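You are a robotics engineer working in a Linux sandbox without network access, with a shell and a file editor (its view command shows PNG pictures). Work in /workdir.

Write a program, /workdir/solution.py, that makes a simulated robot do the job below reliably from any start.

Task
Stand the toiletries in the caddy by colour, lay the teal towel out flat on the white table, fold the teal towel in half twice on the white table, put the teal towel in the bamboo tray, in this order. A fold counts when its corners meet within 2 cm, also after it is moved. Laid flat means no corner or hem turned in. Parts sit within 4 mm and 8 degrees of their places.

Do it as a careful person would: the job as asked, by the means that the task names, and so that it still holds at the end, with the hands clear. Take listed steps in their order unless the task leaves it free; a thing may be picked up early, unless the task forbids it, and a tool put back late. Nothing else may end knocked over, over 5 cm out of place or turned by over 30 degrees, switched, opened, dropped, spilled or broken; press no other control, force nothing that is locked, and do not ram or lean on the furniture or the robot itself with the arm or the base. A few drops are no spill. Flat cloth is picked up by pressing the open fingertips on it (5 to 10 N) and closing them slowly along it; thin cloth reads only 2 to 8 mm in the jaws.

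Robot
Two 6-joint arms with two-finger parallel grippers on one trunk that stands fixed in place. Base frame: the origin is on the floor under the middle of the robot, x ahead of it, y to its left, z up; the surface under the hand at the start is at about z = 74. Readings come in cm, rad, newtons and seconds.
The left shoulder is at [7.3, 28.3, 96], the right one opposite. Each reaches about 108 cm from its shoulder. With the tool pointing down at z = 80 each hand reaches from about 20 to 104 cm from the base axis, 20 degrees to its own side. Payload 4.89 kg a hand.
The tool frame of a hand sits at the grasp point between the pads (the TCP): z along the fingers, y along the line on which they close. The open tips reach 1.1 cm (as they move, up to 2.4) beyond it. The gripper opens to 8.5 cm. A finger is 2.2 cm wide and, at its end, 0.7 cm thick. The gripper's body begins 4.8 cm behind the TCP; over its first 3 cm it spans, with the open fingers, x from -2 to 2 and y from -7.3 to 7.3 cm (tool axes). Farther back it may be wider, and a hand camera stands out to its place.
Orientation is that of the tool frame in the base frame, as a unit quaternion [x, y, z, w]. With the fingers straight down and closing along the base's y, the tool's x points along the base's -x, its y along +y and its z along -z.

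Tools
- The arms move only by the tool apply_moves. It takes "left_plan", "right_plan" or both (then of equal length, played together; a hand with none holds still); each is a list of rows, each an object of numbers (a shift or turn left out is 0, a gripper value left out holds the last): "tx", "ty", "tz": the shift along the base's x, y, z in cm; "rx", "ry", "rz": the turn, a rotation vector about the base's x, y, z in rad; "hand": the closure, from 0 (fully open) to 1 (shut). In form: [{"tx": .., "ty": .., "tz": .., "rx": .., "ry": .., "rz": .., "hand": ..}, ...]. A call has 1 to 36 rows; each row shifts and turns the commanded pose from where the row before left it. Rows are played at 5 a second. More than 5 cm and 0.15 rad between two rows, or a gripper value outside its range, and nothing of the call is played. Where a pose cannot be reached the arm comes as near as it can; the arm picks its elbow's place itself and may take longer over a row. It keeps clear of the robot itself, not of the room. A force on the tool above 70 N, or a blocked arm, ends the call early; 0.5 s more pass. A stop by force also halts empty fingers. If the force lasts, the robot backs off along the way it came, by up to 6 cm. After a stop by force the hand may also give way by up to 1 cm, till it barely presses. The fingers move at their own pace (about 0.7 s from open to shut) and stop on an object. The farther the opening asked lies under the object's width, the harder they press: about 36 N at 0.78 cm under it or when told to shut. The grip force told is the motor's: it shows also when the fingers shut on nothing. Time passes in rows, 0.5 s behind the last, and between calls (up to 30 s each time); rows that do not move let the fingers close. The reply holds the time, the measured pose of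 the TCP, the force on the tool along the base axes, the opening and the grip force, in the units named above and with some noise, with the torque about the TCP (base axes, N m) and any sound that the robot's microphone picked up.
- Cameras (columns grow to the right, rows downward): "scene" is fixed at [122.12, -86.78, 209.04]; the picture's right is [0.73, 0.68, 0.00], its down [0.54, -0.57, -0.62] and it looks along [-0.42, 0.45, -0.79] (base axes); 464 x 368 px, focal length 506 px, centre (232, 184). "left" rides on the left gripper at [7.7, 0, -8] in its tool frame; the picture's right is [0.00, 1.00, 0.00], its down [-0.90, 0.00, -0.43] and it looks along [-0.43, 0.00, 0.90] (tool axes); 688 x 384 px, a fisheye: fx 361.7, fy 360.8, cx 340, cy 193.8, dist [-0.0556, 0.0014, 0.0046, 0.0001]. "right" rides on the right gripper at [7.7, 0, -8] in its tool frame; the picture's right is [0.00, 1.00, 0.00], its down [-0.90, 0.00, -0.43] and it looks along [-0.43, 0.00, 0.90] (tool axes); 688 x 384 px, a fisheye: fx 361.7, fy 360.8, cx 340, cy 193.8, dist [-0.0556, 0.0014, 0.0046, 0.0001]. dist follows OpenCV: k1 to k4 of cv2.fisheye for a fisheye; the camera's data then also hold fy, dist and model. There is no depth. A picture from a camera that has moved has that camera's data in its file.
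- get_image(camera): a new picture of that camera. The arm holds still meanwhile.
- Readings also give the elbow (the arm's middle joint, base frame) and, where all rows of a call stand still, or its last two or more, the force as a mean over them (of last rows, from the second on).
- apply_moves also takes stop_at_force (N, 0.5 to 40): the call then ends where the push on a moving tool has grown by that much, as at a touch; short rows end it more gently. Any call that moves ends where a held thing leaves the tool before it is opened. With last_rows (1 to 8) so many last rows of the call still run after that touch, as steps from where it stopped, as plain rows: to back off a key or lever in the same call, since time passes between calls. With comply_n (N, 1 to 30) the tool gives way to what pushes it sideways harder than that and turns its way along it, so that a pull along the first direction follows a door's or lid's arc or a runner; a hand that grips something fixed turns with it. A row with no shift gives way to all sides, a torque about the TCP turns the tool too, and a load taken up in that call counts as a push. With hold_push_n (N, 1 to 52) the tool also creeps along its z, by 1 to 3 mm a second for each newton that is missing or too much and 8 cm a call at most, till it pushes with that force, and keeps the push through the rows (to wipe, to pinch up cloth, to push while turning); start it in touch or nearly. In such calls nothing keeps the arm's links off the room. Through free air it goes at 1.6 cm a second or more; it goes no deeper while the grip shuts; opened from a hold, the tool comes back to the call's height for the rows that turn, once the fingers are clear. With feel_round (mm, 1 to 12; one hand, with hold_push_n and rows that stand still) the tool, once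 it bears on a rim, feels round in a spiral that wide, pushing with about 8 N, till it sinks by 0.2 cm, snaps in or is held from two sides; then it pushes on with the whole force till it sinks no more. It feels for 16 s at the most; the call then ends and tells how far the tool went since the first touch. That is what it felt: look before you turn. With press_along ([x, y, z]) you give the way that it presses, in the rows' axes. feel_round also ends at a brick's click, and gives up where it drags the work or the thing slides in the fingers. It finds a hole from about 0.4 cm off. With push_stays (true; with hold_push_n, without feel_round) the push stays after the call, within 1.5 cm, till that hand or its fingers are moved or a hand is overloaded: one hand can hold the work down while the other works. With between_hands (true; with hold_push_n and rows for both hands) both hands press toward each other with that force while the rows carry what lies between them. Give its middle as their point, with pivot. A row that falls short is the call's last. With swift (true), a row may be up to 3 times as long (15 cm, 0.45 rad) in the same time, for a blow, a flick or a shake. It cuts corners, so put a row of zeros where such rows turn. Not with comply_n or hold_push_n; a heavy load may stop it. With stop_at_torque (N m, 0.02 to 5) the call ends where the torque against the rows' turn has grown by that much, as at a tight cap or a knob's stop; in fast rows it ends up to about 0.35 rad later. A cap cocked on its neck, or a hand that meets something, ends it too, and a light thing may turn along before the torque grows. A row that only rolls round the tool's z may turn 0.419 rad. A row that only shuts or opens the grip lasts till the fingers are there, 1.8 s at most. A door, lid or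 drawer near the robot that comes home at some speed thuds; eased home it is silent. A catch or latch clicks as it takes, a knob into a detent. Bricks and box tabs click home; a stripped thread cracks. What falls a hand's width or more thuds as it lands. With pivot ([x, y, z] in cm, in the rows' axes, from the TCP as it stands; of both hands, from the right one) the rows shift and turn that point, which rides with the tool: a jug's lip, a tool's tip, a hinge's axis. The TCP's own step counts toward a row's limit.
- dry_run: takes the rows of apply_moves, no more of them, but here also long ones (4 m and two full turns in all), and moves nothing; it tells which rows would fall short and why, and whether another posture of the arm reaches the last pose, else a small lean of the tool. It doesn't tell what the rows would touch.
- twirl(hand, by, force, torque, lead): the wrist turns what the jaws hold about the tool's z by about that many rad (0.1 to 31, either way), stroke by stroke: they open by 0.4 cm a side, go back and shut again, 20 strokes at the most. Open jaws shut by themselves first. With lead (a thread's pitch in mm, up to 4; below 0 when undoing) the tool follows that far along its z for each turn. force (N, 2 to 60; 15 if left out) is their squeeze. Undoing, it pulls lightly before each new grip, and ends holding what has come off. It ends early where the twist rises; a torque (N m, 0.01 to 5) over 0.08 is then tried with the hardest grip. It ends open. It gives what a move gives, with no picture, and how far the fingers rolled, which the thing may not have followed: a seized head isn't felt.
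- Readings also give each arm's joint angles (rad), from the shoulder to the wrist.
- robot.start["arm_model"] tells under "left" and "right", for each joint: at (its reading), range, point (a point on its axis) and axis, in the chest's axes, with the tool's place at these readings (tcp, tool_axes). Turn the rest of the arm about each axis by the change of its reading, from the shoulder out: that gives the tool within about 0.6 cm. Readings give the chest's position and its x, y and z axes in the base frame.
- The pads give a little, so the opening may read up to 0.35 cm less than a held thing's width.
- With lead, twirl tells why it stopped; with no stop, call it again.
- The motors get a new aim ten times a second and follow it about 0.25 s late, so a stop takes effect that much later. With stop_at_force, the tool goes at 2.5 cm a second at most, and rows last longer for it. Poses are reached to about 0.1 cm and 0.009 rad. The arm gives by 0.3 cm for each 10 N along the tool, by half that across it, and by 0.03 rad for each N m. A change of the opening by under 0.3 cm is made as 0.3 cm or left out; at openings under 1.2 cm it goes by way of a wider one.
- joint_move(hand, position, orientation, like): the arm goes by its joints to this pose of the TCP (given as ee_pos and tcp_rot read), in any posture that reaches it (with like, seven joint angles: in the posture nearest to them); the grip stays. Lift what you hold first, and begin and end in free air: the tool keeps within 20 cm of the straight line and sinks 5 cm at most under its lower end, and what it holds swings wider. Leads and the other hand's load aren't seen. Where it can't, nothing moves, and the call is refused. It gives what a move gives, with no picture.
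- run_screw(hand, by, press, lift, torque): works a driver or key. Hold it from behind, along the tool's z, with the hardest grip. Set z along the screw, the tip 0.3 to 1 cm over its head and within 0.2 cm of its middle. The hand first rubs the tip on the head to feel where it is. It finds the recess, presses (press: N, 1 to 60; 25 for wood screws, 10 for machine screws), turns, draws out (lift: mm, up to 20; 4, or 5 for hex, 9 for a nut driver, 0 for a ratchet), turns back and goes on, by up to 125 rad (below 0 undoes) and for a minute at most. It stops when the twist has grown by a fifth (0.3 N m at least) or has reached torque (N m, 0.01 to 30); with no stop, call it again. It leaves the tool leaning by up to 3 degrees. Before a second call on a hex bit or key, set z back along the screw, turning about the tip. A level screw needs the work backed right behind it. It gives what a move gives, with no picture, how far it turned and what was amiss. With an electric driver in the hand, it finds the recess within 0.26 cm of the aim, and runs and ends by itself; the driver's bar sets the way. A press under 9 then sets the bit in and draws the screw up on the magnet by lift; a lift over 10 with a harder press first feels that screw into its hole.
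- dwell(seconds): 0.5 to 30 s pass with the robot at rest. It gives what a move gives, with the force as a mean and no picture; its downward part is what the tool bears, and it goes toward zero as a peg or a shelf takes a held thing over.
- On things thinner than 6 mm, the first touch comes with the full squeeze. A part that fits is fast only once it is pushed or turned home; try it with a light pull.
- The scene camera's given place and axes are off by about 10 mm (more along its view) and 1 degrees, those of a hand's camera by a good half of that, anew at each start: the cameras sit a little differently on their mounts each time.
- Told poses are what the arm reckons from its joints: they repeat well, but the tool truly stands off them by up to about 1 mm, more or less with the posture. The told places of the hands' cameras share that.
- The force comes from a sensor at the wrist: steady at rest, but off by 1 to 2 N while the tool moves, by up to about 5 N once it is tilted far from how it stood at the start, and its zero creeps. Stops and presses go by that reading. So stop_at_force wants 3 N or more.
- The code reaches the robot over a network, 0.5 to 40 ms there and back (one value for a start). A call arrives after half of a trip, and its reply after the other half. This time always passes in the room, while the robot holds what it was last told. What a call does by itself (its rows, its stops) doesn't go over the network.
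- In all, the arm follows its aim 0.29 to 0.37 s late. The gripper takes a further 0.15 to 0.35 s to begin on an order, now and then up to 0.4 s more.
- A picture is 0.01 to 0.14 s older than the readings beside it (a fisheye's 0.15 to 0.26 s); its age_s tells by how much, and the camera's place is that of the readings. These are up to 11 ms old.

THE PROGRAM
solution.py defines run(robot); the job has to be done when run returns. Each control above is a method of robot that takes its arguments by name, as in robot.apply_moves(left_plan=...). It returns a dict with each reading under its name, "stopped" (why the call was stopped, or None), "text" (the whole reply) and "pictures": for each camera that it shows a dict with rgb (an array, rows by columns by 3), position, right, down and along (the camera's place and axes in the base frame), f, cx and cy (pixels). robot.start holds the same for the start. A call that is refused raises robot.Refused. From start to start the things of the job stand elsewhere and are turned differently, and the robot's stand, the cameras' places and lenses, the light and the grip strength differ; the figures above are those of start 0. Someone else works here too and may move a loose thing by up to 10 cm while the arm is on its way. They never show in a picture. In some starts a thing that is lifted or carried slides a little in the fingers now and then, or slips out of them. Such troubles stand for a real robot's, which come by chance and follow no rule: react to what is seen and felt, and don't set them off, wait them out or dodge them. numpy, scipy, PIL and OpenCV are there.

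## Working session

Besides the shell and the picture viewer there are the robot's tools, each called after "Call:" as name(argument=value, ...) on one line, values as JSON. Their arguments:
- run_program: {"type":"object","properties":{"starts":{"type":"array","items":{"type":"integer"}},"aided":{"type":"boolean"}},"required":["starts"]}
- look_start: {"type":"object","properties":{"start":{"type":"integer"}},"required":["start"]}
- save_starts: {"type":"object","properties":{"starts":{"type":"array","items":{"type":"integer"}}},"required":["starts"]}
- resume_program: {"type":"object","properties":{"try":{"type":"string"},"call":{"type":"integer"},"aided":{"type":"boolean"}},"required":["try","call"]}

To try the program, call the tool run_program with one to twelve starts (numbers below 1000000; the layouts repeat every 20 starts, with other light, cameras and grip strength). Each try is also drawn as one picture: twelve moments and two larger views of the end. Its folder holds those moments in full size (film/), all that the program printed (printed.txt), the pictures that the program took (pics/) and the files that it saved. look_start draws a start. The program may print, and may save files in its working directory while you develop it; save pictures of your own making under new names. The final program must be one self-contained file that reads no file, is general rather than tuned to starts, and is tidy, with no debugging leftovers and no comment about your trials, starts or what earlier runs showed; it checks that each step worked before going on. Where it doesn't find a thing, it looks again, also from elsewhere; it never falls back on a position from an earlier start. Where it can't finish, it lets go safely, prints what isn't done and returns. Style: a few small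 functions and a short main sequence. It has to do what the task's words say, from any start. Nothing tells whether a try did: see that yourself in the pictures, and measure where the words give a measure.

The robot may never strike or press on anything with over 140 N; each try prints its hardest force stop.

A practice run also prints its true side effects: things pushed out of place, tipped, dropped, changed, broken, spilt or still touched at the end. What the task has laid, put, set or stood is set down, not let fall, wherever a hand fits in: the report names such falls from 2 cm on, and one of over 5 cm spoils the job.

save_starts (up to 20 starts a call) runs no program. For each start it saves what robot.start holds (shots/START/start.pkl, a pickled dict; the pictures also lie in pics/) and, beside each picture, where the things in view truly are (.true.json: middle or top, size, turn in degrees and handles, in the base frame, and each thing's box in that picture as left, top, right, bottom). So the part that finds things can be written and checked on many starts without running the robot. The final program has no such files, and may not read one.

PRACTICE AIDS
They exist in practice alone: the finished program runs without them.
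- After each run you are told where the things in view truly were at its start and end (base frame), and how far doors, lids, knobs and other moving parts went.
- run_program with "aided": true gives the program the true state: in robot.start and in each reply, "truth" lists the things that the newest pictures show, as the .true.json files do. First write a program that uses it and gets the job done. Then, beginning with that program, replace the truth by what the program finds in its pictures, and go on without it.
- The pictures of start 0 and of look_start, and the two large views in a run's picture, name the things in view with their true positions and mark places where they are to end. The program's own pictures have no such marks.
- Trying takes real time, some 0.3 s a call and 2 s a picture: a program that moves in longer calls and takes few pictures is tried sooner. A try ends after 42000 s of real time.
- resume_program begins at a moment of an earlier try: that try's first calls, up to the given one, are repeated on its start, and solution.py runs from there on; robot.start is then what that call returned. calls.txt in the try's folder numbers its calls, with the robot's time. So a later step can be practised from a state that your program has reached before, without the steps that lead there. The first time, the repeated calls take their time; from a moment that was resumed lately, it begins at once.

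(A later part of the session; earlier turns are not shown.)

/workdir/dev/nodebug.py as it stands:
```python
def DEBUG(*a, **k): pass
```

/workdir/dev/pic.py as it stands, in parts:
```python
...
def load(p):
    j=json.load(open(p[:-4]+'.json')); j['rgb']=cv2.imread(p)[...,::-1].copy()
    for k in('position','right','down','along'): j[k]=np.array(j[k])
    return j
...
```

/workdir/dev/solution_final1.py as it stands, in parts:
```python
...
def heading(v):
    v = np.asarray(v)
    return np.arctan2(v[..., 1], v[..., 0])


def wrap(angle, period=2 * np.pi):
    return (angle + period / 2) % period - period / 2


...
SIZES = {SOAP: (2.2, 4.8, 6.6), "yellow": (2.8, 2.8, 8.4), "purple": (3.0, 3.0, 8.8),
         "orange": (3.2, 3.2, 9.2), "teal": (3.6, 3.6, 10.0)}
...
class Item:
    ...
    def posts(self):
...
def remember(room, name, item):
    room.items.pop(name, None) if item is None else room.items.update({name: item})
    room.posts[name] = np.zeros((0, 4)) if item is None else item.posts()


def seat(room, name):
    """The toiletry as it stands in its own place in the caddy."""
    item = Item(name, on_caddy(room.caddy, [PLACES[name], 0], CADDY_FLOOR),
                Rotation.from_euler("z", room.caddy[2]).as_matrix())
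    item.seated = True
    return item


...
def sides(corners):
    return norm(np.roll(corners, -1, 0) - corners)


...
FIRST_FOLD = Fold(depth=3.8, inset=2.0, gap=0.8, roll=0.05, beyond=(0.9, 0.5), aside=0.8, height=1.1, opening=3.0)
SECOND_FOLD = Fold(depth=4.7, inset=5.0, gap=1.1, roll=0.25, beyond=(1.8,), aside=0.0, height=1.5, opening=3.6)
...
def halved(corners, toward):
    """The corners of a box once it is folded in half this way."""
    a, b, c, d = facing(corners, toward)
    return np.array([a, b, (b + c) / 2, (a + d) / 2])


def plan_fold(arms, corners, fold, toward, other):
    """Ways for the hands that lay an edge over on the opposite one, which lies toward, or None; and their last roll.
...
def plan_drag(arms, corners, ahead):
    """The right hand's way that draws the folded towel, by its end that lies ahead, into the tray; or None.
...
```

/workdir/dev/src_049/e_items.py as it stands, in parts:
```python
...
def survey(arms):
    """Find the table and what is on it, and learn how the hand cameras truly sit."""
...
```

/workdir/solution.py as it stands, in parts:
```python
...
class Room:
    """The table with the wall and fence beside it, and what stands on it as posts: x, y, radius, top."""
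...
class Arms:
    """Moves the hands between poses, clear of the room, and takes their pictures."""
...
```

```bash
cd /workdir && cat src/d_find.py; ls dev | tr '\n' ' '; ls shots | tr '\n' ' '; head -c 600 runs/056_start126/rec.jsonl; python - <<'E'
import json
print({json.dumps(json.loads(l)['par']) for l in open('/workdir/runs/056_start126/rec.jsonl')})
E
```

```text
# ---------------------------------------------------------------- finding the caddy

CADDY_SIZE, CADDY_TOP, CADDY_FLOOR = (25.6, 7.2), TABLE_Z + 3.6, TABLE_Z + 0.8
SOAP = "pink"
SIZES = {SOAP: (2.2, 4.8, 6.6), "yellow": (2.8, 2.8, 8.4), "purple": (3.0, 3.0, 8.8),
         "orange": (3.2, 3.2, 9.2), "teal": (3.6, 3.6, 10.0)}
PLACES = {SOAP: 10.0, "yellow": 5.0, "purple": 0.0, "orange": -5.0, "teal": -10.0}  # along the caddy
HOLES = [(PLACES[name], size[0] + 0.2) for name, size in SIZES.items() if name != SOAP]
SLOT = (2.4, 5.0)


def caddy_pattern(xy):
    holes = in_box(xy, np.array([PLACES[SOAP], 0, 0]), SLOT)
    for place, width in HOLES:
        holes |= norm(xy - [place, 0]) < width / 2
    return 2.0 * (in_box(xy, np.zeros(3), CADDY_SIZE) & ~holes) - in_box(xy, np.zeros(3), np.add(CADDY_SIZE, 2))


def caddy_edges():
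    """Points on the edges of the caddy's top, in its own axes, and the directions that lead off the wood."""
    ring = unit(np.arange(24) * np.pi / 12)
    edges = [np.c_[[place, 0] + ring * width / 2, -ring] for place, width in HOLES]
    for middle, size, sense in (((0, 0), CADDY_SIZE, 1), ((PLACES[SOAP], 0), SLOT, -1)):
        for normal in unit(np.arange(4) * np.pi / 2).round():
            length = np.abs(normal[::-1]) @ size
            along = np.linspace(0.4 - length / 2, length / 2 - 0.4, int(2 * length ** 0.8))[:, None] * normal[::-1]
            edges.append(np.c_[middle + normal * size / 2 + along, np.tile(sense * normal, (len(along), 1))])
    return np.split(np.vstack(edges), 2, axis=1)


def on_caddy(frame, xy, z=CADDY_TOP):
    return lifted(frame[:2] + turned(xy, frame[2]), z)


def match_caddy(view, frame, reach):
    """The caddy's edge points that the view shows, the pixels where they are, and the edges' normals there."""
    points, normals = caddy_edges()
    pixels, off, along = (view.project(on_caddy(frame, points + 0.01 * step))
                          for step in (0, normals, turned(normals, np.pi / 2)))
    outward = turned(along - pixels, np.pi / 2) / norm(along - pixels)[:, None]
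    outward *= np.sign((outward * (off - pixels)).sum(1))[:, None]
    found, good = match_edges(view, "wood", pixels, outward, reach)
    return points[good], found[good], outward[good]


def fit_caddy(views, frame, mount=None, reaches=(10, 4, 2)):
    """Fit the caddy's place, and the camera's mount if one is given, to the edges in the views.

    Returns the place, the mount, and for each view the number of edge points that fit.
    """
    def misses(x):
        if mount is not None:
            for view in views:
                view.remount(x[3:])
        return [((view.project(on_caddy(x[:3], points)) - found) * outward).sum(1)
                for view, (points, found, outward) in zip(views, matches)]

    x = first = np.r_[frame, [] if mount is None else mount]
    spread = np.array([3, 3, 0.3, 0.5, 0.5, 0.5, 0.01, 0.01, 0.01])[:len(x)]
    for reach in reaches:
        matches = [match_caddy(view, x[:3], reach) for view in views]
        x = fit(lambda x: np.concatenate(misses(x)), x, first, spread, reach / 4)
    return x[:3], x[3:], [(np.abs(m) < 1.5).sum() for m in misses(x)]


def find_caddy(room, views):
    """The caddy's middle and the direction of its slot, roughly, or None."""
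    score, frame = find_shape(room, views, "wood", CADDY_TOP, caddy_pattern, np.radians(np.arange(0, 360, 4)), reach=16)
    return frame if score > 0.25 else None


# ---------------------------------------------------------------- finding the toiletries

class Item:
    """A toiletry, named by its colour, with the middle of its foot and its own axes as columns."""

    seated = False

    def __init__(self, name, foot, axes):
        self.name, self.foot, self.axes, self.size = name, np.asarray(foot, float), axes, np.array(SIZES[name])

    def at(self, points):
        return self.foot + np.asarray(points) @ self.axes.T

    def middle(self):
        return self.at([0, 0, self.size[2] / 2])

    def stands(self):
        return self.axes[2, 2] > 0.9

    def corners(self):
        """Points that span its coloured part, in its own axes."""
        width, _, height = self.size
        if self.name == SOAP:
            return np.array(list(itertools.product((-0.5, 0.5), (-0.5, 0.5), (0, 1)))) * self.size
        rings = ((width / 2, 0), (width / 2, 0.68 * height), (1.0, 0.82 * height))
        return np.vstack([lifted(radius * unit(np.arange(32) * np.pi / 16), z) for radius, z in rings])

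    def shifted(self, x):
        """The item moved over the table by x and y, and turned about its middle."""
        turn = Rotation.from_euler("z", x[2]).as_matrix()
        return Item(self.name, self.middle() + lifted(x[:2], 0) + turn @ (self.foot - self.middle()), turn @ self.axes)

    def posts(self):
        long = max((0, 1), key=lambda k: self.size[k]) if self.stands() else 2
        radius, top = self.size[0] / 2, self.at(self.corners())[:, 2].max()
        reach = max(self.size[long] / 2 - radius, 0) * self.axes[:2, long]
        xy = self.middle()[:2] + np.outer((-1, 0, 1), reach)
        if self.stands():
            return lifted(lifted(xy, radius * (1.3 if self.name == SOAP else 1)), self.at([0, 0, self.size[2]])[2])
        return lifted(lifted(xy, self.size[1] * 0.6), top)


def outline(view, item):
    """Points on the item's outline in the view: in its own axes, their pixels, and the outward normals."""
    corners = item.corners()
    seen = (item.at(corners) - view.position) @ view.axes.T
    hull = cv2.convexHull(np.float32(seen[:, :2] / np.maximum(seen[:, 2:], 1)), returnPoints=False)[:, 0]
    ring = corners[np.r_[hull, hull[0]]]
    run = np.r_[0, norm(np.diff(view.project(item.at(ring)), axis=0)).cumsum()]
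    points = np.stack([np.interp(np.linspace(0, run[-1], 90, endpoint=False), run, c) for c in ring.T], 1)
    pixels = view.project(item.at(points))
    outward = turned(np.roll(pixels, -1, 0) - np.roll(pixels, 1, 0), -np.pi / 2)
    return points, pixels, outward / (norm(outward)[:, None] + 1e-9)


def fit_item(views, item, reaches=(14, 8, 4, 2)):
    """Fit a resting item to its outlines. Returns it and how well it explains the views, from 0 to 1."""
    def misses(x):
        return np.concatenate([((view.project(item.shifted(x).at(points)) - found) * outward).sum(1)
                               for view, points, found, outward in matches])

    x, spread = np.zeros(3), np.array([3, 3, 0.5 if item.name == SOAP or not item.stands() else 0.001])
    for reach in reaches:
        matches, spill = [], []
        for view in views:
            points, pixels, outward = outline(view, item.shifted(x))
            found, good = match_edges(view, item.name, pixels, outward, reach)
            matches.append((view, points[good], found[good], outward[good]))
            spill.append(pick(view.colour(item.name), (pixels + 4 * outward)[None]))
        x = fit(misses, x, 0, spread, reach / 3, 3)
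    return item.shifted(x), (np.abs(misses(x)) < 1.6).sum() / np.size(spill) - np.mean(spill)


def resting_guesses(view, name, pixels, ground):
    """The ways in which an item might stand or lie at this height so as to show in these pixels."""
    width, depth, height = SIZES[name]
    xy = view.on_plane(pixels.mean(0), ground + (0.6 if name == SOAP else 0.42) * height)[:2]
    for yaw in np.arange(6 if name == SOAP else 1) * np.pi / 6:
        yield Item(name, [*xy, ground], Rotation.from_euler("z", yaw).as_matrix())
    for roll, thick in ((0, width), (np.pi / 2, depth))[:2 if name == SOAP else 1]:
        flat = view.on_plane(pixels, ground + thick / 2)
        long = heading(np.linalg.eigh(np.cov(flat[:, :2].T))[1][:, 1])
        for turn in np.arange(4) * np.pi / 4 if name == SOAP else (0, np.pi):
            axes = Rotation.from_euler("zyz", [roll, np.pi / 2, long + turn]).as_matrix()
            yield Item(name, flat.mean(0) - (0.5 if name == SOAP else 0.38) * height * axes[:, 2], axes)


def find_item(room, view, name):
    """The toiletry of this colour, loose on the table or on the caddy, as the view shows it, or None; and its fit."""
    mask = (view.colour(name) * view.clear > 0.5).astype(np.uint8)
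    mask = cv2.morphologyEx(cv2.morphologyEx(mask, cv2.MORPH_OPEN, np.ones((3, 3))), cv2.MORPH_CLOSE, np.ones((9, 9)))
    _, labels, stats, middles = cv2.connectedComponentsWithStats(mask)
    spots = view.on_plane(middles, TABLE_Z + 3)
    areas = stats[:, 4] * (norm(spots - view.position) / view.picture["f"]) ** 2
    likely = on_table(room, spots, -1) & (areas > 3) & (areas < 70)
    patches = [k for k in np.lexsort([-areas, in_box(spots, room.caddy, CADDY_SIZE)]) if k and likely[k]][:3]
    best = None, 0.3
    for label, ground in itertools.product(patches, (TABLE_Z, CADDY_TOP)):
        if ground == TABLE_Z or in_box(spots[label], room.caddy, np.add(CADDY_SIZE, 8)):
            for guess in resting_guesses(view, name, np.argwhere(labels == label)[:, ::-1].astype(float), ground):
                item, score = fit_item([view], guess)
                score -= 0.08 * (not item.stands()) + 0.05 * (ground == CADDY_TOP)
                if score > best[1] and in_box(item.middle(), room.caddy, np.add(CADDY_SIZE, 1)) == (ground == CADDY_TOP):
                    best = item, score
    return best


def whiteness(view, item):
    """How much brighter than the table the view is where a bottle has its cap, or the soap its pale foot."""
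    face = np.sign((view.position - item.foot) @ item.axes[:, 0]) * item.size[0] / 2 * item.axes[:, 0]
    shares, out = ((0.1, 0.2, 0.3), face) if item.name == SOAP else ((0.88, 0.92, 0.96), 0.7 * UP)
    points = item.at(np.outer(shares, item.size * UP)[None]) + out
    return view.sample((view.rgb.min(2) - 0.9) * view.clear, points).mean()


def right_way_round(views, item):
    """The lying item as it is or end for end, whichever fits the last view better and is white in the right place."""
    other = Item(item.name, item.at(item.corners().max(0) * UP), item.axes * [1, -1, -1])
    fits = [fit_item(views[-1:], guess) for guess in (item, other)]
    return max(fits, key=lambda found: found[1] + 0.3 * sum(whiteness(view, found[0]) for view in views))[0]
an5.py an6.py an7.py an8.py an9.py base0.py bc.sh br.sh build.sh caddies.py cal.pkl cam.py core_tmp.py cv.py cyc.py data.py dbg.py final.sh fold8.py fold9.py h_fold_hang.py head.py kin.py lib.py lint.py m.png m051.py m1.png main_c1.py main_c2.py main_drop.py main_items.py main_r1.py main_r2.py main_r3.py main_r4.py main_r5.py main_r6.py main_r7.py main_x1.py main_x2.py main_x3.py main_x4.py main_x5.py main_x6.py main_x7.py main_x8.py main_x9.py mkres.py mkres2.py mkres3.py mont.py near.py nodebug.py o1.txt o2.txt pic.py pv.py q.py res.py res4.py rollfeas.py sc0.png sc1.png sc2.png sc3.png solution_final1.py src_011 src_013 src_015 src_031 src_033 src_039 src_042 src_043 src_049 t_10.py t_11.py t_12.py t_13.py t_14.py t_15.py t_16.py t_17.py t_18.py t_19.py t_20.py t_21.py t_22.py t_23.py t_24.py t_25.py t_26.py t_27.py t_28.py t_29.py t_30.py t_31.py t_32.py t_33.py t_34.py t_35.py t_36.py t_5.py t_6.py t_7.py t_8.py t_9.py t_c.py t_c2.py t_cal.py t_collect.py t_d.py t_e.py t_e2.py t_f.py t_i.py t_l.py t_m.py t_o.py t_p.py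 t_r.py t_s.py t_w.py tc.py tc2.py tops.py track.py vw.py x0.py zs.py zs2.py zs3.py zs4.py zs5.py zs6.py zs7.py 0 1 10 11 12 13 14 15 16 17 18 19 2 3 4 5 6 7 8 9 {"id": "", "call": 310, "tag": "0done", "R": [[0.0, 0.0, 0.3], [0.1, 27.2, 0.3], [-41.1, 28.5, 0.3], [-41.5, 0.8, 0.3]], "C": [[73.0, -13.9, 74.3], [73.1, 13.3, 74.3], [31.9, 14.6, 74.3], [31.5, -13.1, 74.3]], "u": 0.0, "open": 1.0, "top": 74.8, "par": {"aside": 1.2, "inset": 9.0, "gap": 1.1, "roll": 1.1, "d2": 4.7, "d3": 3.0}, "box": [[31.39139066585144, -13.059413490482685], [72.85949548468491, -14.008531509845344], [73.02067805463216, 13.24663772031437], [31.935876260931984, 14.464127114495307]], "tries": 3}
{"id": "", "call": 336, "tag": "0done", "R": [[0.0, 0.0, 0.3], [0.2, 27.8, 0.3], [-{'{"aside": 1.2, "inset": 9.0, "gap": 1.1, "roll": 1.1, "d2": 4.7, "d3": 3.0}', '{"aside": 1.2, "inset": 9.0, "gap": 1.1, "roll": 1.1, "d2": 4.7, "d3": 3.0, "used1": 0.8, "used2": 0.8}', '{"aside": 1.2, "inset": 7.0, "gap": 1.4, "roll": 0.8, "d2": 4.7, "d3": 3.0}', '{"aside": 1.2, "inset": 9.0, "gap": 1.4, "roll": 0.8, "d2": 5.6, "d3": 3.6, "used1": 0.8, "used2": 0.65}', '{"aside": 1.2, "inset": 7.0, "gap": 1.4, "roll": 0.8, "d2": 4.7, "d3": 3.0, "used1": 0.8, "used2": 0.5}', '{"aside": 1.2, "inset": 9.0, "gap": 1.4, "roll": 0.8, "d2": 5.6, "d3": 3.6}', '{"aside": 1.2, "inset": 9.0, "gap": 1.1, "roll": 1.1, "d2": 4.7, "d3": 3.0, "used1": 0.8, "used2": 0.95}', '{"aside": 1.2, "inset": 7.0, "gap": 1.4, "roll": 0.8, "d2": 4.7, "d3": 3.0, "used1": 0.8, "used2": 0.8}', '{"aside": 1.2, "inset": 9.0, "gap": 1.4, "roll": 0.8, "d2": 5.6, "d3": 3.6, "used1": 0.8, "used2": 0.5}', '{"aside": 1.2, "inset": 7.0, "gap": 1.4, "roll": 0.8, "d2": 4.7, "d3": 3.0, "used1": 0.8, "used2": 0.65}', '{"aside": 1.2, "inset": 9.0, "gap": 1.4, "roll":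 0.8, "d2": 5.6, "d3": 3.6, "used1": 0.65, "used2": 0.5}', '{"aside": 1.2, "inset": 9.0, "gap": 1.4, "roll": 0.8, "d2": 5.6, "d3": 3.6, "used1": 0.8, "used2": 0.8}'}
```

```bash
cd /workdir && grep -n "^def \|^[A-Z_]* = " src/c_view.py src/e_items.py; sed -n '/^def survey/,/^def [a-z_]*(.*/p' src/e_items.py src/d_find.py | head -70
```

```text
src/c_view.py:5:COLOURS = {  # hue in degrees, its spread, and the saturation at a thing's outline
src/c_view.py:12:def ramp(value, middle, width):
src/c_view.py:90:def pick(image, pixels):
src/c_view.py:95:def evidence(views, name, points):
src/c_view.py:101:def match_edges(view, name, pixels, outward, reach):
src/c_view.py:114:def fit(misses, start, first, spread, scale, rounds=5):
src/c_view.py:125:def on_table(room, xy, margin=0.0):
src/c_view.py:129:def in_box(xy, frame, size):
src/c_view.py:134:def box_posts(frame, size, top, radius):
src/c_view.py:141:def find_shape(room, views, name, z, pattern, angles, cell=0.4, reach=20):
src/c_view.py:157:TABLE_SIZE = np.array([68.0, 118.0])
src/c_view.py:161:def find_table(room, views, cell=0.5):
src/c_view.py:177:def find_tray(room, views):
src/c_view.py:190:def tray_posts(frame):
src/c_view.py:197:def find_vase(room, views):
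src/e_items.py:5:ASIDE = {LEFT: posed([48, 34], 114), RIGHT: posed([48, -42], 114)}
src/e_items.py:6:GRIP_HEIGHT = 4.2    # the fingertips, above a toiletry's foot
src/e_items.py:7:SKIM = 1.3           # how high over the table a toiletry is carried, so that it has not far to fall
src/e_items.py:8:SQUEEZE = -0.6       # the least reckoned clearance with which the fingers still feel their way down
src/e_items.py:11:def survey(arms):
src/e_items.py:37:def calibrate(arms, hand, stands):
src/e_items.py:56:def set_caddy(room, frame):
src/e_items.py:64:def remember(room, name, item):
src/e_items.py:69:def seat(room, name):
src/e_items.py:77:def track_caddy(arms, view):
src/e_items.py:97:def confirm(arms, views, item, yaw):
src/e_items.py:113:def locate(arms, name):
src/e_items.py:130:def way_down(arms, item, poses, widths):
src/e_items.py:137:def upright_grips(item, pitch):
src/e_items.py:145:def plan_grip(arms, item, pitches=(0, 0.2, 0.4, -0.2, 0.6, -0.4)):
src/e_items.py:160:def holds(arms, width):
src/e_items.py:164:def let_go(arms, width):
src/e_items.py:170:def take(arms, item, pose, width):
src/e_items.py:187:def low_way(room, item, poses, width):
src/e_items.py:202:def carry(arms, item, goal, width):
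src/e_items.py:222:def set_down(arms, item, pose, width):
src/e_items.py:231:def leave(arms, name, width):
src/e_items.py:240:def rim_contact(arms):
src/e_items.py:253:def ease_in(arms, name, pose, width):
src/e_items.py:273:def square_up(arms, soap, width):
src/e_items.py:282:def line_up(arms, item, put, width):
src/e_items.py:297:def stow(arms, item):
src/e_items.py:313:def plan_righting(arms, item, width, lean, sense):
src/e_items.py:331:def draw_clear(arms, item):
src/e_items.py:350:def stand_up(arms, item):
src/e_items.py:363:def seen_seated(arms, name):
src/e_items.py:380:def stand_toiletries(arms):
def survey(arms):
    """Find the table and what is on it, and learn how the hand cameras truly sit."""
    room = arms.room
    views = [View(arms.robot.start["pictures"][hand]) for hand in BOTH]
    for x, y, pitch in ((46, 23, 0.6), (58, 24, 0.3), (50, 16, 0.0), (42, 20, 0.3)):
        arms.move({hand: [posed([x, y * SIDE[hand]], 108, 0, pitch)] for hand in BOTH})
        views += [arms.look(hand) for hand in BOTH]
        find_table(room, views)
        find_vase(room, views)
        room.tray, room.caddy = find_tray(room, views), find_caddy(room, views[::2])
        if len(views) > 4 and room.tray is not None and room.caddy is not None:
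            break
    else:
        raise Trouble("the tray or the caddy is not to be seen")
    calibrate(arms, RIGHT, ((45, 1.2, 0, 0), (30, 1.6, 0, 6), (32, 0, 0.44, -5), (35, -1.6, 0.7, 0)))
    arms.travel({RIGHT: ASIDE[RIGHT]})
    views = views[::2] + calibrate(arms, LEFT, ((38, 0, 0.44, 0), (25, 2.0, 0.44, 7), (25, 0, 0.2, -7),
                                                (25, -0.8, 0, 7), (25, -2.0, 0.44, -7)))
    for view in views:
        view.remount(arms.mount[LEFT])
    for name in SIZES:
        remember(room, name, max((find_item(room, view, name) for view in views), key=lambda found: found[1])[0])
    cells = grid(room.low, room.high, 2.0)
    room.posts["towel"] = lifted(lifted(cells[evidence(views, "teal", lifted(cells, TABLE_Z + 1)) > 0], 1), TABLE_Z - 2)


def calibrate(arms, hand, stands):
```

```bash
cd /workdir && sed -n 120,201p src/c_view.py; cat > dev/main_room.py <<'E'


def run(robot):
    arms = Arms(robot, Room())
    survey(arms)
    r = arms.room
    pickle.dump(dict(low=r.low, high=r.high, tray=r.tray, caddy=r.caddy, posts=r.posts), open('room.pkl', 'wb'))
E
sh dev/build.sh dev/caddies.py dev/head.py dev/track.py dev/nodebug.py dev/main_room.py dev/dbg.py; python -m py_compile solution.py; sed -n 56,76p src/e_items.py
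```

```text
        weighted = slopes.T / (1 + (miss / scale) ** 2) / 4
        x -= spread * np.linalg.solve(weighted @ slopes + np.eye(len(x)), weighted @ miss + (x - first) / spread)
    return x


def on_table(room, xy, margin=0.0):
    return ((xy[..., :2] > room.low + margin) & (xy[..., :2] < room.high - margin)).all(-1)


def in_box(xy, frame, size):
    """Which points lie in the rectangle of this size whose middle and direction are frame."""
    return (np.abs(turned(xy[..., :2] - frame[:2], -frame[2])) < np.asarray(size)[:2] / 2).all(-1)


def box_posts(frame, size, top, radius):
    """Posts that fill a box on the table."""
    along, across = (np.linspace(radius - s / 2, s / 2 - radius, int(s / radius)) for s in size[:2])
    xy = frame[:2] + turned(list(itertools.product(along, across)), frame[2])
    return lifted(lifted(xy, radius * 1.15), top)


def find_shape(room, views, name, z, pattern, angles, cell=0.4, reach=20):
    """Middle and direction at which a coloured shape, given as pattern(xy) from -1 to 1, fits best."""
    points = grid(room.low - reach, room.high + reach, cell)
    seen = evidence(views, name, lifted(points, z)) * on_table(room, points, -1)
    local, best = grid([-reach] * 2, [reach + cell / 2] * 2, cell), (0, np.zeros(3))
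    for angle in angles:
        shape = pattern(turned(local, -angle)).astype(np.float32)
        scores = cv2.matchTemplate(seen.astype(np.float32), shape, cv2.TM_CCORR) / np.abs(shape).sum()
        index = np.unravel_index(scores.argmax(), scores.shape)
        if scores[index] > best[0]:
            best = scores[index], np.r_[room.low + cell * np.array(index), angle]
    return best


# ---------------------------------------------------------------- the table and the tray

TABLE_SIZE = np.array([68.0, 118.0])
TRAY_SIZE, TRAY_FLOOR, TRAY_RIM = (29.0, 22.0), TABLE_Z + 0.5, TABLE_Z + 2.4


def find_table(room, views, cell=0.5):
    """Set the table's place from the four straight edges where white ends."""
    low, (depth, length) = np.array([10.0, -90.0]), (TABLE_SIZE / cell).astype(int)
    points = lifted(grid(low, [125, 90], cell), TABLE_Z)
    steps = counts = 0
    for view in views:
        seen = cv2.erode(view.sample(view.clear, points), np.ones((7, 7))) > 0.99
        white = ndimage.gaussian_filter(view.sample(view.rgb.min(2), points), 1)
        steps, counts = steps + np.clip(np.gradient(white), -0.03, 0.03) * seen, counts + seen
    ahead, aside = (ndimage.gaussian_filter(step / np.maximum(counts, 1), 1.5) for step in steps)
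    ahead, aside = (ahead[:-depth] - ahead[depth:]).cumsum(1), (aside[:, :-length] - aside[:, length:]).cumsum(0)
    scores = ahead[:, length:] - ahead[:, :-length] + aside[depth:] - aside[:-depth]
    room.low = low + cell * np.array(np.unravel_index(scores.argmax(), scores.shape))
    room.high = room.low + TABLE_SIZE


def find_tray(room, views):
    """The tray's middle and direction, or None."""
    def pattern(xy):
        inside, near = (in_box(xy, np.zeros(3), np.add(TRAY_SIZE, by)) for by in (0, 5))
        return 2.0 * inside - near - 0.8 * in_box(xy, np.zeros(3), np.subtract(TRAY_SIZE, 6))

    score, frame = find_shape(room, views, "bamboo", TRAY_RIM, pattern, np.radians(np.arange(-90, 90, 3)), reach=22)
    if score < 0.4:
        return None
    room.posts["tray"] = tray_posts(frame)
    return frame


def tray_posts(frame):
    """Thin posts along the tray's rim, and low ones that mark its floor as taken."""
    ends = np.array([[1, 1], [-1, 1], [-1, -1], [1, -1]]) * np.subtract(TRAY_SIZE, 0.8) / 2
    rim = frame[:2] + turned(np.linspace(ends, np.roll(ends, 1, 0), 18, endpoint=False).reshape(-1, 2), frame[2])
    return np.vstack([lifted(lifted(rim, 0.7), TRAY_RIM), box_posts(frame, TRAY_SIZE, TABLE_Z - 2, 3.0)])


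def find_vase(room, views):
    points = grid(room.low, room.high, 0.5)
    blue = ndimage.gaussian_filter(evidence(views, "blue", lifted(points, TABLE_Z + 6)) + 1, 6) / 2
    if blue.max() > 0.4:
        room.posts["vase"] = np.array([[*points[np.unravel_index(blue.argmax(), blue.shape)], 7.0, TABLE_Z + 15.5]])
def set_caddy(room, frame):
    room.caddy = frame
    room.posts["caddy"] = box_posts(frame, CADDY_SIZE, CADDY_TOP, 1.8)
    for name, item in room.items.items():
        if item.seated:
            remember(room, name, seat(room, name))


def remember(room, name, item):
    room.items.pop(name, None) if item is None else room.items.update({name: item})
    room.posts[name] = np.zeros((0, 4)) if item is None else item.posts()


def seat(room, name):
    """The toiletry as it stands in its own place in the caddy."""
    item = Item(name, on_caddy(room.caddy, [PLACES[name], 0], CADDY_FLOOR),
                Rotation.from_euler("z", room.caddy[2]).as_matrix())
    item.seated = True
    return item
```

Call:
run_program(starts=[126,127,106,86])

```text
start 126: the program ran to its end; ended at 56 s after 50 calls; force stops 0; side effects: none; picture: runs/057_start126/film.png
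truly, at the start (base frame, cm): caddy middle [43.4, 41.5, 75.8], turned -6.0 degrees; shampoo miniature middle [71.9, 42.3, 79.0], turned -62.0 degrees; shower gel miniature middle [57.1, 26.4, 78.6], turned 105.0 degrees; lotion miniature middle [35.6, 30.7, 78.4], turned -48.0 degrees; after-sun miniature middle [76.3, 34.6, 78.2], turned -32.0 degrees; wrapped soap middle [63.1, 17.7, 77.3], turned 137.0 degrees; teal towel middle [46.4, -9.3, 76.2], its own corners [[40.9, 0.5, 74.6], [38.8, -10.2, 74.5], [37.9, -21.4, 74.6], [47.3, -2.7, 79.8]], 26% lying open; white table top [60.0, 0.0, 74.0], turned -90.0 degrees; bamboo tray top [45.0, -37.5, 74.5], turned -90.0 degrees; round vase middle [85.0, 45.0, 81.6], turned -90.0 degrees; bamboo tray middle [45.0, -37.5, 75.2], turned -90.0 degrees
truly, at the end (base frame, cm): caddy middle [43.4, 41.5, 75.8], turned -6.0 degrees; shampoo miniature middle [71.9, 42.3, 79.0], turned -62.0 degrees; shower gel miniature middle [57.1, 26.4, 78.6], turned 105.0 degrees; lotion miniature middle [35.6, 30.7, 78.4], turned -48.0 degrees; after-sun miniature middle [76.3, 34.6, 78.2], turned -32.0 degrees; wrapped soap middle [63.1, 17.7, 77.3], turned 137.0 degrees; teal towel middle [46.4, -9.3, 76.2], its own corners [[40.9, 0.5, 74.6], [38.8, -10.2, 74.5], [37.9, -21.4, 74.6], [47.3, -2.7, 79.8]], 26% lying open; white table top [60.0, 0.0, 74.0], turned -90.0 degrees; bamboo tray top [45.0, -37.5, 74.5], turned -90.0 degrees; bamboo tray middle [45.0, -37.5, 75.2], turned -90.0 degrees

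start 127: the program ran to its end; ended at 53 s after 50 calls; force stops 0; side effects: none; picture: runs/057_start127/film.png
truly, at the start (base frame, cm): caddy middle [29.0, 18.0, 75.8], turned -79.0 degrees; shampoo miniature middle [42.7, 16.0, 79.0], turned -145.0 degrees; shower gel miniature middle [60.9, 14.6, 78.6], turned 176.0 degrees; lotion miniature middle [54.1, 32.6, 78.4], turned -131.0 degrees; after-sun miniature middle [45.1, 48.3, 78.2], turned -141.0 degrees; wrapped soap middle [67.1, 38.8, 77.3], turned -115.0 degrees; teal towel middle [42.8, -8.0, 76.1], its own corners [[38.9, 2.6, 74.6], [35.0, -7.4, 74.5], [31.5, -17.1, 74.5], [41.9, 0.3, 80.9]], 27% lying open; white table top [55.0, -5.0, 74.0], turned -90.0 degrees; bamboo tray top [40.0, -42.5, 74.5], turned -90.0 degrees; round vase middle [80.0, 40.0, 81.6], turned -90.0 degrees
truly, at the end (base frame, cm): caddy middle [29.0, 18.0, 75.8], turned -79.0 degrees; shampoo miniature middle [42.7, 16.0, 79.0], turned -145.0 degrees; shower gel miniature middle [60.9, 14.6, 78.6], turned 176.0 degrees; lotion miniature middle [54.1, 32.6, 78.4], turned -131.0 degrees; after-sun miniature middle [45.1, 48.3, 78.2], turned -141.0 degrees; wrapped soap middle [67.1, 38.8, 77.3], turned -115.0 degrees; teal towel middle [42.8, -8.0, 76.1], its own corners [[38.9, 2.6, 74.6], [35.0, -7.4, 74.5], [31.5, -17.1, 74.5], [41.9, 0.3, 80.9]], 27% lying open; white table top [55.0, -5.0, 74.0], turned -90.0 degrees; bamboo tray top [40.0, -42.5, 74.5], turned -90.0 degrees; bamboo tray middle [40.0, -42.5, 75.2], turned -90.0 degrees

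start 106: the program ran to its end; ended at 55 s after 50 calls; force stops 0; side effects: none; picture: runs/057_start106/film.png
truly, at the start (base frame, cm): caddy middle [43.4, 41.5, 75.8], turned -6.0 degrees; shampoo miniature middle [71.9, 42.3, 79.0], turned -62.0 degrees; shower gel miniature middle [57.1, 26.4, 78.6], turned 105.0 degrees; lotion miniature middle [35.6, 30.7, 78.4], turned -48.0 degrees; after-sun miniature middle [76.3, 34.6, 78.2], turned -32.0 degrees; wrapped soap middle [63.1, 17.7, 77.3], turned 137.0 degrees; teal towel middle [46.4, -9.3, 76.2], its own corners [[40.9, 0.5, 74.6], [38.8, -10.2, 74.5], [37.9, -21.4, 74.6], [47.3, -2.7, 79.8]], 26% lying open; white table top [60.0, 0.0, 74.0], turned -90.0 degrees; bamboo tray top [45.0, -37.5, 74.5], turned -90.0 degrees; bamboo tray middle [45.0, -37.5, 75.2], turned -90.0 degrees; round vase middle [85.0, 45.0, 81.6], turned -90.0 degrees
truly, at the end (base frame, cm): caddy middle [43.4, 41.5, 75.8], turned -6.0 degrees; shampoo miniature middle [71.9, 42.3, 79.0], turned -62.0 degrees; shower gel miniature middle [57.1, 26.4, 78.6], turned 105.0 degrees; lotion miniature middle [35.6, 30.7, 78.4], turned -48.0 degrees; after-sun miniature middle [76.3, 34.6, 78.2], turned -32.0 degrees; wrapped soap middle [63.1, 17.7, 77.3], turned 137.0 degrees; teal towel middle [46.4, -9.3, 76.2], its own corners [[40.9, 0.5, 74.6], [38.8, -10.2, 74.5], [37.9, -21.4, 74.6], [47.3, -2.7, 79.8]], 26% lying open; white table top [60.0, 0.0, 74.0], turned -90.0 degrees; bamboo tray top [45.0, -37.5, 74.5], turned -90.0 degrees; bamboo tray middle [45.0, -37.5, 75.2], turned -90.0 degrees

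start 86: the program ran to its end; ended at 57 s after 50 calls; force stops 0; side effects: none; picture: runs/057_start86/film.png
truly, at the start (base frame, cm): caddy middle [43.4, 41.5, 75.8], turned -6.0 degrees; shampoo miniature middle [71.9, 42.3, 79.0], turned -62.0 degrees; shower gel miniature middle [57.1, 26.4, 78.6], turned 105.0 degrees; lotion miniature middle [35.6, 30.7, 78.4], turned -48.0 degrees; after-sun miniature middle [76.3, 34.6, 78.2], turned -32.0 degrees; wrapped soap middle [63.1, 17.7, 77.3], turned 137.0 degrees; teal towel middle [46.4, -9.3, 76.2], its own corners [[40.9, 0.5, 74.6], [38.8, -10.2, 74.5], [37.9, -21.4, 74.6], [47.3, -2.7, 79.8]], 26% lying open; white table top [60.0, 0.0, 74.0], turned -90.0 degrees; bamboo tray top [45.0, -37.5, 74.5], turned -90.0 degrees; round vase middle [85.0, 45.0, 81.6], turned -90.0 degrees; bamboo tray middle [45.0, -37.5, 75.2], turned -90.0 degrees
truly, at the end (base frame, cm): caddy middle [43.4, 41.5, 75.8], turned -6.0 degrees; shampoo miniature middle [71.9, 42.3, 79.0], turned -62.0 degrees; shower gel miniature middle [57.1, 26.4, 78.6], turned 105.0 degrees; lotion miniature middle [35.6, 30.7, 78.4], turned -48.0 degrees; after-sun miniature middle [76.3, 34.6, 78.2], turned -32.0 degrees; wrapped soap middle [63.1, 17.7, 77.3], turned 137.0 degrees; teal towel middle [46.4, -9.3, 76.2], its own corners [[40.9, 0.5, 74.6], [38.8, -10.2, 74.5], [37.9, -21.4, 74.6], [47.3, -2.7, 79.8]], 26% lying open; white table top [60.0, 0.0, 74.0], turned -90.0 degrees; bamboo tray top [45.0, -37.5, 74.5], turned -90.0 degrees; bamboo tray middle [45.0, -37.5, 75.2], turned -90.0 degrees
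```

```bash
cd /workdir && cp dev/solution_final1.py solution.py && cat > dev/t_40.py <<'E'
import sys, pickle, json, types, time
sys.path.insert(0,'dev')
from solution_final1 import *
np.set_printoptions(precision=2, suppress=True, linewidth=200)
def mk(path):
    d = pickle.load(open(path,'rb')); r = Room(); r.__dict__.update(d); r.posts.pop('towel',None)
    for n in SIZES: remember(r, n, seat(r, n))
    return types.SimpleNamespace(room=r)
for s in (126,106,86):
    arms = mk(f'runs/057_start{s}/room.pkl'); r = arms.room
    print(s, r.low, r.high, r.tray, r.posts.get('vase'))
    for l in list(open('runs/056_start126/rec.jsonl'))[:60:7]:
        corners = np.array(json.loads(l)['box'])
        long = heading(np.diff(corners, axis=0)[sides(corners)[:2].argmax()])
        out=[]
        for first, second in itertools.product((long + np.pi / 2, long - np.pi / 2), (long, long + np.pi)):
            half = halved(corners, first)
            out.append((round(float(wrap(first)),1), round(float(wrap(second)),1), plan_fold(arms, corners, FIRST_FOLD, first, second)[1], plan_fold(arms, half, SECOND_FOLD, second, first)[1], bool(plan_drag(arms, halved(half, second), second + np.pi))))
        print('  ', corners.mean(0), out)
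E
python dev/t_40.py
```

```text
126 [ 16.5 -58.5] [84.5 59.5] [ 44.1 -36.5   0. ] [[84.  44.   7.  89.5]]
   [52.3   0.16] [(1.5, -0.0, 0.8, 0, False), (1.5, 3.1, 0.8, 0.8, False), (-1.6, -0.0, 0.8, 0, False), (-1.6, 3.1, 0.8, 0.8, False)]
   [49.3  -0.85] [(1.6, -0.0, 0.8, 0, False), (1.6, 3.1, 0.8, 0.8, False), (-1.6, -0.0, 0.8, 0, False), (-1.6, 3.1, 0.8, 0.8, False)]
   [52.2  -0.11] [(1.6, -0.0, 0.8, 0, False), (1.6, 3.1, 0.8, 0.8, False), (-1.6, -0.0, 0.8, 0, False), (-1.6, 3.1, 0.8, 0.8, False)]
   [46.96  6.01] [(1.6, -0.0, 0.5, 0.5, False), (1.6, 3.1, 0.65, 0.8, False), (-1.6, -0.0, 0.8, 0.5, False), (-1.6, 3.1, 0.8, 0.65, False)]
   [49.55  5.77] [(1.6, -0.0, 0.8, 0, False), (1.6, 3.1, 0.8, 0.8, False), (-1.6, -0.0, 0.8, 0, False), (-1.6, 3.1, 0.8, 0.8, False)]
   [49.59  5.66] [(1.6, 0.0, 0.8, 0, False), (1.6, -3.1, 0.8, 0.8, False), (-1.6, 0.0, 0.8, 0, False), (-1.6, -3.1, 0.8, 0.8, False)]
   [44.66 -4.53] [(1.6, -0.0, 0.8, 0.5, False), (1.6, 3.1, 0.8, 0.5, False), (-1.6, -0.0, 0.65, 0.65, False), (-1.6, 3.1, 0.8, 0.5, False)]
   [46.43  6.36] [(1.6, -0.0, 0.5, 0.5, False), (1.6, 3.1, 0.65, 0.65, False), (-1.6, -0.0, 0.8, 0.5, False), (-1.6, 3.1, 0.8, 0.65, False)]
106 [ 25.5 -59.5] [93.5 58.5] [ 45.5 -37.5   0. ] [[93.  58.   7.  89.5]]
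   [52.3   0.16] [(1.5, -0.0, 0.8, 0.65, True), (1.5, 3.1, 0.8, 0.8, True), (-1.6, -0.0, 0.8, 0.65, True), (-1.6, 3.1, 0.8, 0.8, True)]
   [49.3  -0.85] [(1.6, -0.0, 0.8, 0.8, True), (1.6, 3.1, 0.8, 0.8, True), (-1.6, -0.0, 0.8, 0.8, True), (-1.6, 3.1, 0.8, 0.8, True)]
   [52.2  -0.11] [(1.6, -0.0, 0.8, 0.65, True), (1.6, 3.1, 0.8, 0.8, True), (-1.6, -0.0, 0.8, 0.65, True), (-1.6, 3.1, 0.8, 0.8, True)]
   [46.96  6.01] [(1.6, -0.0, 0.5, 0.8, True), (1.6, 3.1, 0.65, 0.8, True), (-1.6, -0.0, 0.8, 0.8, True), (-1.6, 3.1, 0.8, 0.65, True)]
   [49.55  5.77] [(1.6, -0.0, 0.8, 0.8, True), (1.6, 3.1, 0.8, 0.8, True), (-1.6, -0.0, 0.8, 0.8, True), (-1.6, 3.1, 0.8, 0.8, True)]
   [49.59  5.66] [(1.6, 0.0, 0.8, 0.8, True), (1.6, -3.1, 0.8, 0.8, True), (-1.6, 0.0, 0.8, 0.8, True), (-1.6, -3.1, 0.8, 0.8, True)]
   [44.66 -4.53] [(1.6, -0.0, 0.8, 0.8, True), (1.6, 3.1, 0.8, 0.5, True), (-1.6, -0.0, 0.65, 0.8, False), (-1.6, 3.1, 0.8, 0.5, True)]
   [46.43  6.36] [(1.6, -0.0, 0.5, 0.8, True), (1.6, 3.1, 0.65, 0.65, True), (-1.6, -0.0, 0.8, 0.8, True), (-1.6, 3.1, 0.8, 0.65, True)]
86 [ 25. -59.] [93. 59.] [ 45.4 -37.    0. ] [[85.5 45.5  7.  89.5]]
   [52.3   0.16] [(1.5, -0.0, 0.8, 0.65, True), (1.5, 3.1, 0.8, 0.8, True), (-1.6, -0.0, 0.8, 0.65, True), (-1.6, 3.1, 0.8, 0.8, True)]
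   [49.3  -0.85] [(1.6, -0.0, 0.8, 0.8, True), (1.6, 3.1, 0.8, 0.8, True), (-1.6, -0.0, 0.8, 0.8, True), (-1.6, 3.1, 0.8, 0.8, True)]
   [52.2  -0.11] [(1.6, -0.0, 0.8, 0.65, True), (1.6, 3.1, 0.8, 0.8, True), (-1.6, -0.0, 0.8, 0.65, True), (-1.6, 3.1, 0.8, 0.8, True)]
   [46.96  6.01] [(1.6, -0.0, 0.5, 0.8, True), (1.6, 3.1, 0.65, 0.8, True), (-1.6, -0.0, 0.8, 0.8, True), (-1.6, 3.1, 0.8, 0.65, True)]
   [49.55  5.77] [(1.6, -0.0, 0.8, 0.8, True), (1.6, 3.1, 0.8, 0.8, True), (-1.6, -0.0, 0.8, 0.8, True), (-1.6, 3.1, 0.8, 0.8, True)]
   [49.59  5.66] [(1.6, 0.0, 0.8, 0.8, True), (1.6, -3.1, 0.8, 0.8, True), (-1.6, 0.0, 0.8, 0.8, True), (-1.6, -3.1, 0.8, 0.8, True)]
   [44.66 -4.53] [(1.6, -0.0, 0.8, 0.8, True), (1.6, 3.1, 0.8, 0.5, True), (-1.6, -0.0, 0.65, 0.8, False), (-1.6, 3.1, 0.8, 0.5, True)]
   [46.43  6.36] [(1.6, -0.0, 0.5, 0.8, True), (1.6, 3.1, 0.65, 0.65, True), (-1.6, -0.0, 0.8, 0.8, True), (-1.6, 3.1, 0.8, 0.65, True)]
```

```bash
cd /workdir && sed -n 1,112p src/c_view.py; ls runs | sed 's/.*start//' | sort -n | uniq | wc -l; ls runs/057_start126/pics | head -24 | tr '\n' ' '; cat runs/057_start126/pics/003_left.json; cat dev/pic.py; nproc; df -h . | tail -1
```

```text
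# ---------------------------------------------------------------- pictures

COLOURS = {  # hue in degrees, its spread, and the saturation at a thing's outline
    "teal": (181, 22, 0.25), "orange": (19, 6.5, 0.42), "purple": (276, 24, 0.24), "yellow": (46, 8.5, 0.36),
    "pink": (340, 20, 0.20), "pale pink": (328, 28, 0.055), "wood": (29.3, 5, 0.40), "bamboo": (36, 8, 0.20),
    "blue": (222, 12, 0.5),
}


def ramp(value, middle, width):
    return np.clip((value - middle) / width + 0.5, 0, 1)


class View:
    """A picture, with its colours balanced on the white table and its camera's mount corrected."""

    def __init__(self, picture, mount=None):
        self.picture = picture
        rgb = cv2.GaussianBlur(picture["rgb"].astype(np.float32), (0, 0), 0.7)
        some = rgb[::4, ::4].reshape(-1, 3)
        grey = some[(np.ptp(some, axis=1) < 0.25 * some.max(1)) & (some.max(1) > 60)]
        white = np.median(grey[grey.sum(1) >= np.median(grey.sum(1))], 0) if len(grey) > 200 else np.float32(150)
        self.rgb = rgb / white
        self.hue, self.saturation, self.value = cv2.split(cv2.cvtColor(self.rgb, cv2.COLOR_RGB2HSV))
        self.clear = self.past_fingers() if "dist" in picture else np.ones_like(self.value)
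        self.remount(np.zeros(6) if mount is None else mount)

    def past_fingers(self):
        """1 where the picture shows the room, 0 on the hand's own fingers and the lens's dark rim."""
        dark = (self.value < 0.24) & (self.saturation * self.value < 0.07)
        dark[:215, 45:-45] = False
        dark = cv2.morphologyEx(dark.astype(np.uint8), cv2.MORPH_OPEN, np.ones((3, 3)))
        labels = cv2.connectedComponents(dark)[1]
        own = np.isin(labels, labels[[0, -1]]) & (dark > 0)
        grey = (self.saturation < 0.2) & (self.value < 0.62)
        own |= grey & (cv2.morphologyEx(own.astype(np.uint8), cv2.MORPH_CLOSE, np.ones((1, 25))) > 0)
        return 1 - cv2.dilate(own.astype(np.float32), np.ones((5, 5)))

    def remount(self, mount):
        """Shift and turn the camera from its told place by mount, given in its own axes."""
        u, _, v = np.linalg.svd([self.picture[name] for name in ("right", "down", "along")])
        self.position = self.picture["position"] + mount[:3] @ u @ v
        self.axes = Rotation.from_rotvec(mount[3:]).as_matrix() @ u @ v

    def bend(self, angle):
        k, a2 = self.picture["dist"], angle * angle
        return 1 + a2 * (k[0] + a2 * (k[1] + a2 * (k[2] + a2 * k[3])))

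    def project(self, points):
        p, c = self.picture, (np.asarray(points, float) - self.position) @ self.axes.T
        if "dist" in p:
            aside = np.hypot(c[..., 0], c[..., 1]) + 1e-9
            angle = np.minimum(np.arctan2(aside, c[..., 2]), 1.5)
            scale = angle * self.bend(angle) / aside
        else:
            scale = 1 / np.maximum(c[..., 2], 1)
        return c[..., :2] * scale[..., None] * [p["f"], p.get("fy", p["f"])] + [p["cx"], p["cy"]]

    def on_plane(self, pixels, z):
        """Where the rays of these pixels meet the level plane at height z."""
        p = self.picture
        c = (np.asarray(pixels, float) - [p["cx"], p["cy"]]) / [p["f"], p.get("fy", p["f"])]
        if "dist" in p:
            angle = aside = norm(c) + 1e-9
            for _ in range(6):
                angle = aside / self.bend(angle)
            rays = lifted(c * (np.sin(angle) / aside)[..., None], np.cos(angle)) @ self.axes
        else:
            rays = lifted(c, 1) @ self.axes
        return self.position + rays * ((z - self.position[2]) / np.minimum(rays[..., 2], -1e-3))[..., None]

    def colour(self, name):
        """How surely each pixel has this colour, from 0 to 1."""
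        hue, spread, saturation = COLOURS[name]
        sure = (ramp(-np.abs(wrap(self.hue - hue, 360)), -spread, spread / 2) * ramp(self.value, 0.09, 0.06)
                * ramp(self.saturation, saturation, saturation))
        return np.maximum(sure, self.colour("pale pink") * ramp(self.value, 1.05, 0.1)) if name == "pink" else sure

    def tint(self, name):
        """How much of this colour each pixel holds; unlike colour(), it blends evenly across an edge."""
        return self.saturation * self.value * np.cos(np.radians(self.hue - COLOURS[name][0]))

    def sample(self, image, points):
        """The image's values at a two-dimensional array of points of the room; 0 outside the picture."""
        return pick(image, self.project(points))


def pick(image, pixels):
    pixels = pixels.astype(np.float32)
    return cv2.remap(image.astype(np.float32), pixels[..., 0], pixels[..., 1], cv2.INTER_LINEAR)


def evidence(views, name, points):
    """From -1 to 1 for each point: whether the views that see it find this colour there."""
    votes = sum(view.sample((2 * view.colour(name) - 1) * view.clear, points) for view in views)
    return votes / np.maximum(sum(view.sample(view.clear, points) for view in views), 1)


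def match_edges(view, name, pixels, outward, reach):
    """Where, within reach of these pixels, this colour ends toward outward; and for which that is clear."""
    offsets = np.arange(-reach - 2, reach + 2.1, 0.5)
    lines = pixels[:, None] + offsets[:, None] * outward[:, None]
    inside = np.max([pick(view.colour(name), lines - back * outward[:, None]) for back in (3, 6)], 0) > 0.5
    fall = -ndimage.gaussian_filter1d(pick(view.tint(name), lines), 2, axis=1, order=1)
    rows, peak = np.arange(len(pixels)), (fall * inside)[:, 4:-4].argmax(1) + 4
    a, b, c = (fall[rows, peak + k] for k in (-1, 0, 1))
    found = pixels + outward * (offsets[peak] + 0.25 * (a - c) / np.minimum(a - 2 * b + c, -1e-6))[:, None]
    free = pick(view.clear, found[:, None] + np.array([-3.0, 3.0])[:, None] * outward[:, None]).min(1) > 0.99
    return found, (b > 0.005) & (b >= np.maximum(a, c)) & inside[rows, peak] & free

125
000_left.json 000_left.png 000_right.json 000_right.png 000_scene.json 000_scene.png 003_left.json 003_left.png 005_right.json 005_right.png 009_left.json 009_left.png 011_right.json 011_right.png 018_right.json 018_right.png 022_right.json 022_right.png 027_right.json 027_right.png 031_right.json 031_right.png 038_left.json 038_left.png {"position": [45.5, 23.07, 120.91], "right": [0.0048, 1.0, 0.0015], "down": [0.9876, -0.0045, -0.157], "along": [-0.157, 0.0023, -0.9876], "f": 361.7, "cx": 340.0, "cy": 193.8, "fy": 360.8, "dist": [-0.0556, 0.0014, 0.0046, 0.0001], "model": "fisheye", "age_s": 0.189}import sys,glob,json,re,numpy as np,cv2
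sys.path.insert(0,'/workdir/dev')
def pics(d):
    """call number -> picture path"""
    calls=[int(l.split()[0]) for l in open(d+'/calls.txt') if 'get_image' in l]
    ps=sorted([p for p in glob.glob(d+'/pics/*.png') if not p.split('/')[-1].startswith('000')],key=lambda p:int(p.split('/')[-1].split('_')[0]))
    assert len(ps)<=len(calls)+0,(len(ps),len(calls))
    return dict(zip(calls,ps))
def load(p):
    j=json.load(open(p[:-4]+'.json')); j['rgb']=cv2.imread(p)[...,::-1].copy()
    for k in('position','right','down','along'): j[k]=np.array(j[k])
    return j
def mounts(d):
    m={}
    for l in open(d+'/log.txt'):
        if ' cal ' in l:
            a=re.findall(r'\[([^\]]*)\]',l); m[l.split()[2]]=np.r_[np.array(a[0].split(),float),np.radians(np.array(a[1].split(),float))]
    return m
if __name__=='__main__':
    d='/workdir/runs/'+sys.argv[1]; P=pics(d); out=[]
    for a in sys.argv[2:]:
        k=min(P,key=lambda c:abs(c-int(a))); im=cv2.imread(P[k]); cv2.putText(im,str(k)+P[k].split('_')[-1][:1],(50,20),0,.6,(0,0,255),2); out.append(im)
    while len(out)%2: out.append(out[0]*0)
    cv2.imwrite('/workdir/dev/m.png',np.vstack([np.hstack(out[i:i+2]) for i in range(0,len(out),2)]))
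2
/dev/vda        252G   11G   71G  14% /
```

```bash
cd /workdir && python - <<'E'
from PIL import Image
import numpy as np
n=['000_left','000_right','003_left','005_right','009_left','011_right']
ims=[np.array(Image.open(f'runs/057_start126/pics/{k}.png').convert('RGB')) for k in n]
Image.fromarray(np.vstack([np.hstack(ims[i:i+2]) for i in (0,2,4)])).save('dev/m.png')
E
```

```text
(no output)
```

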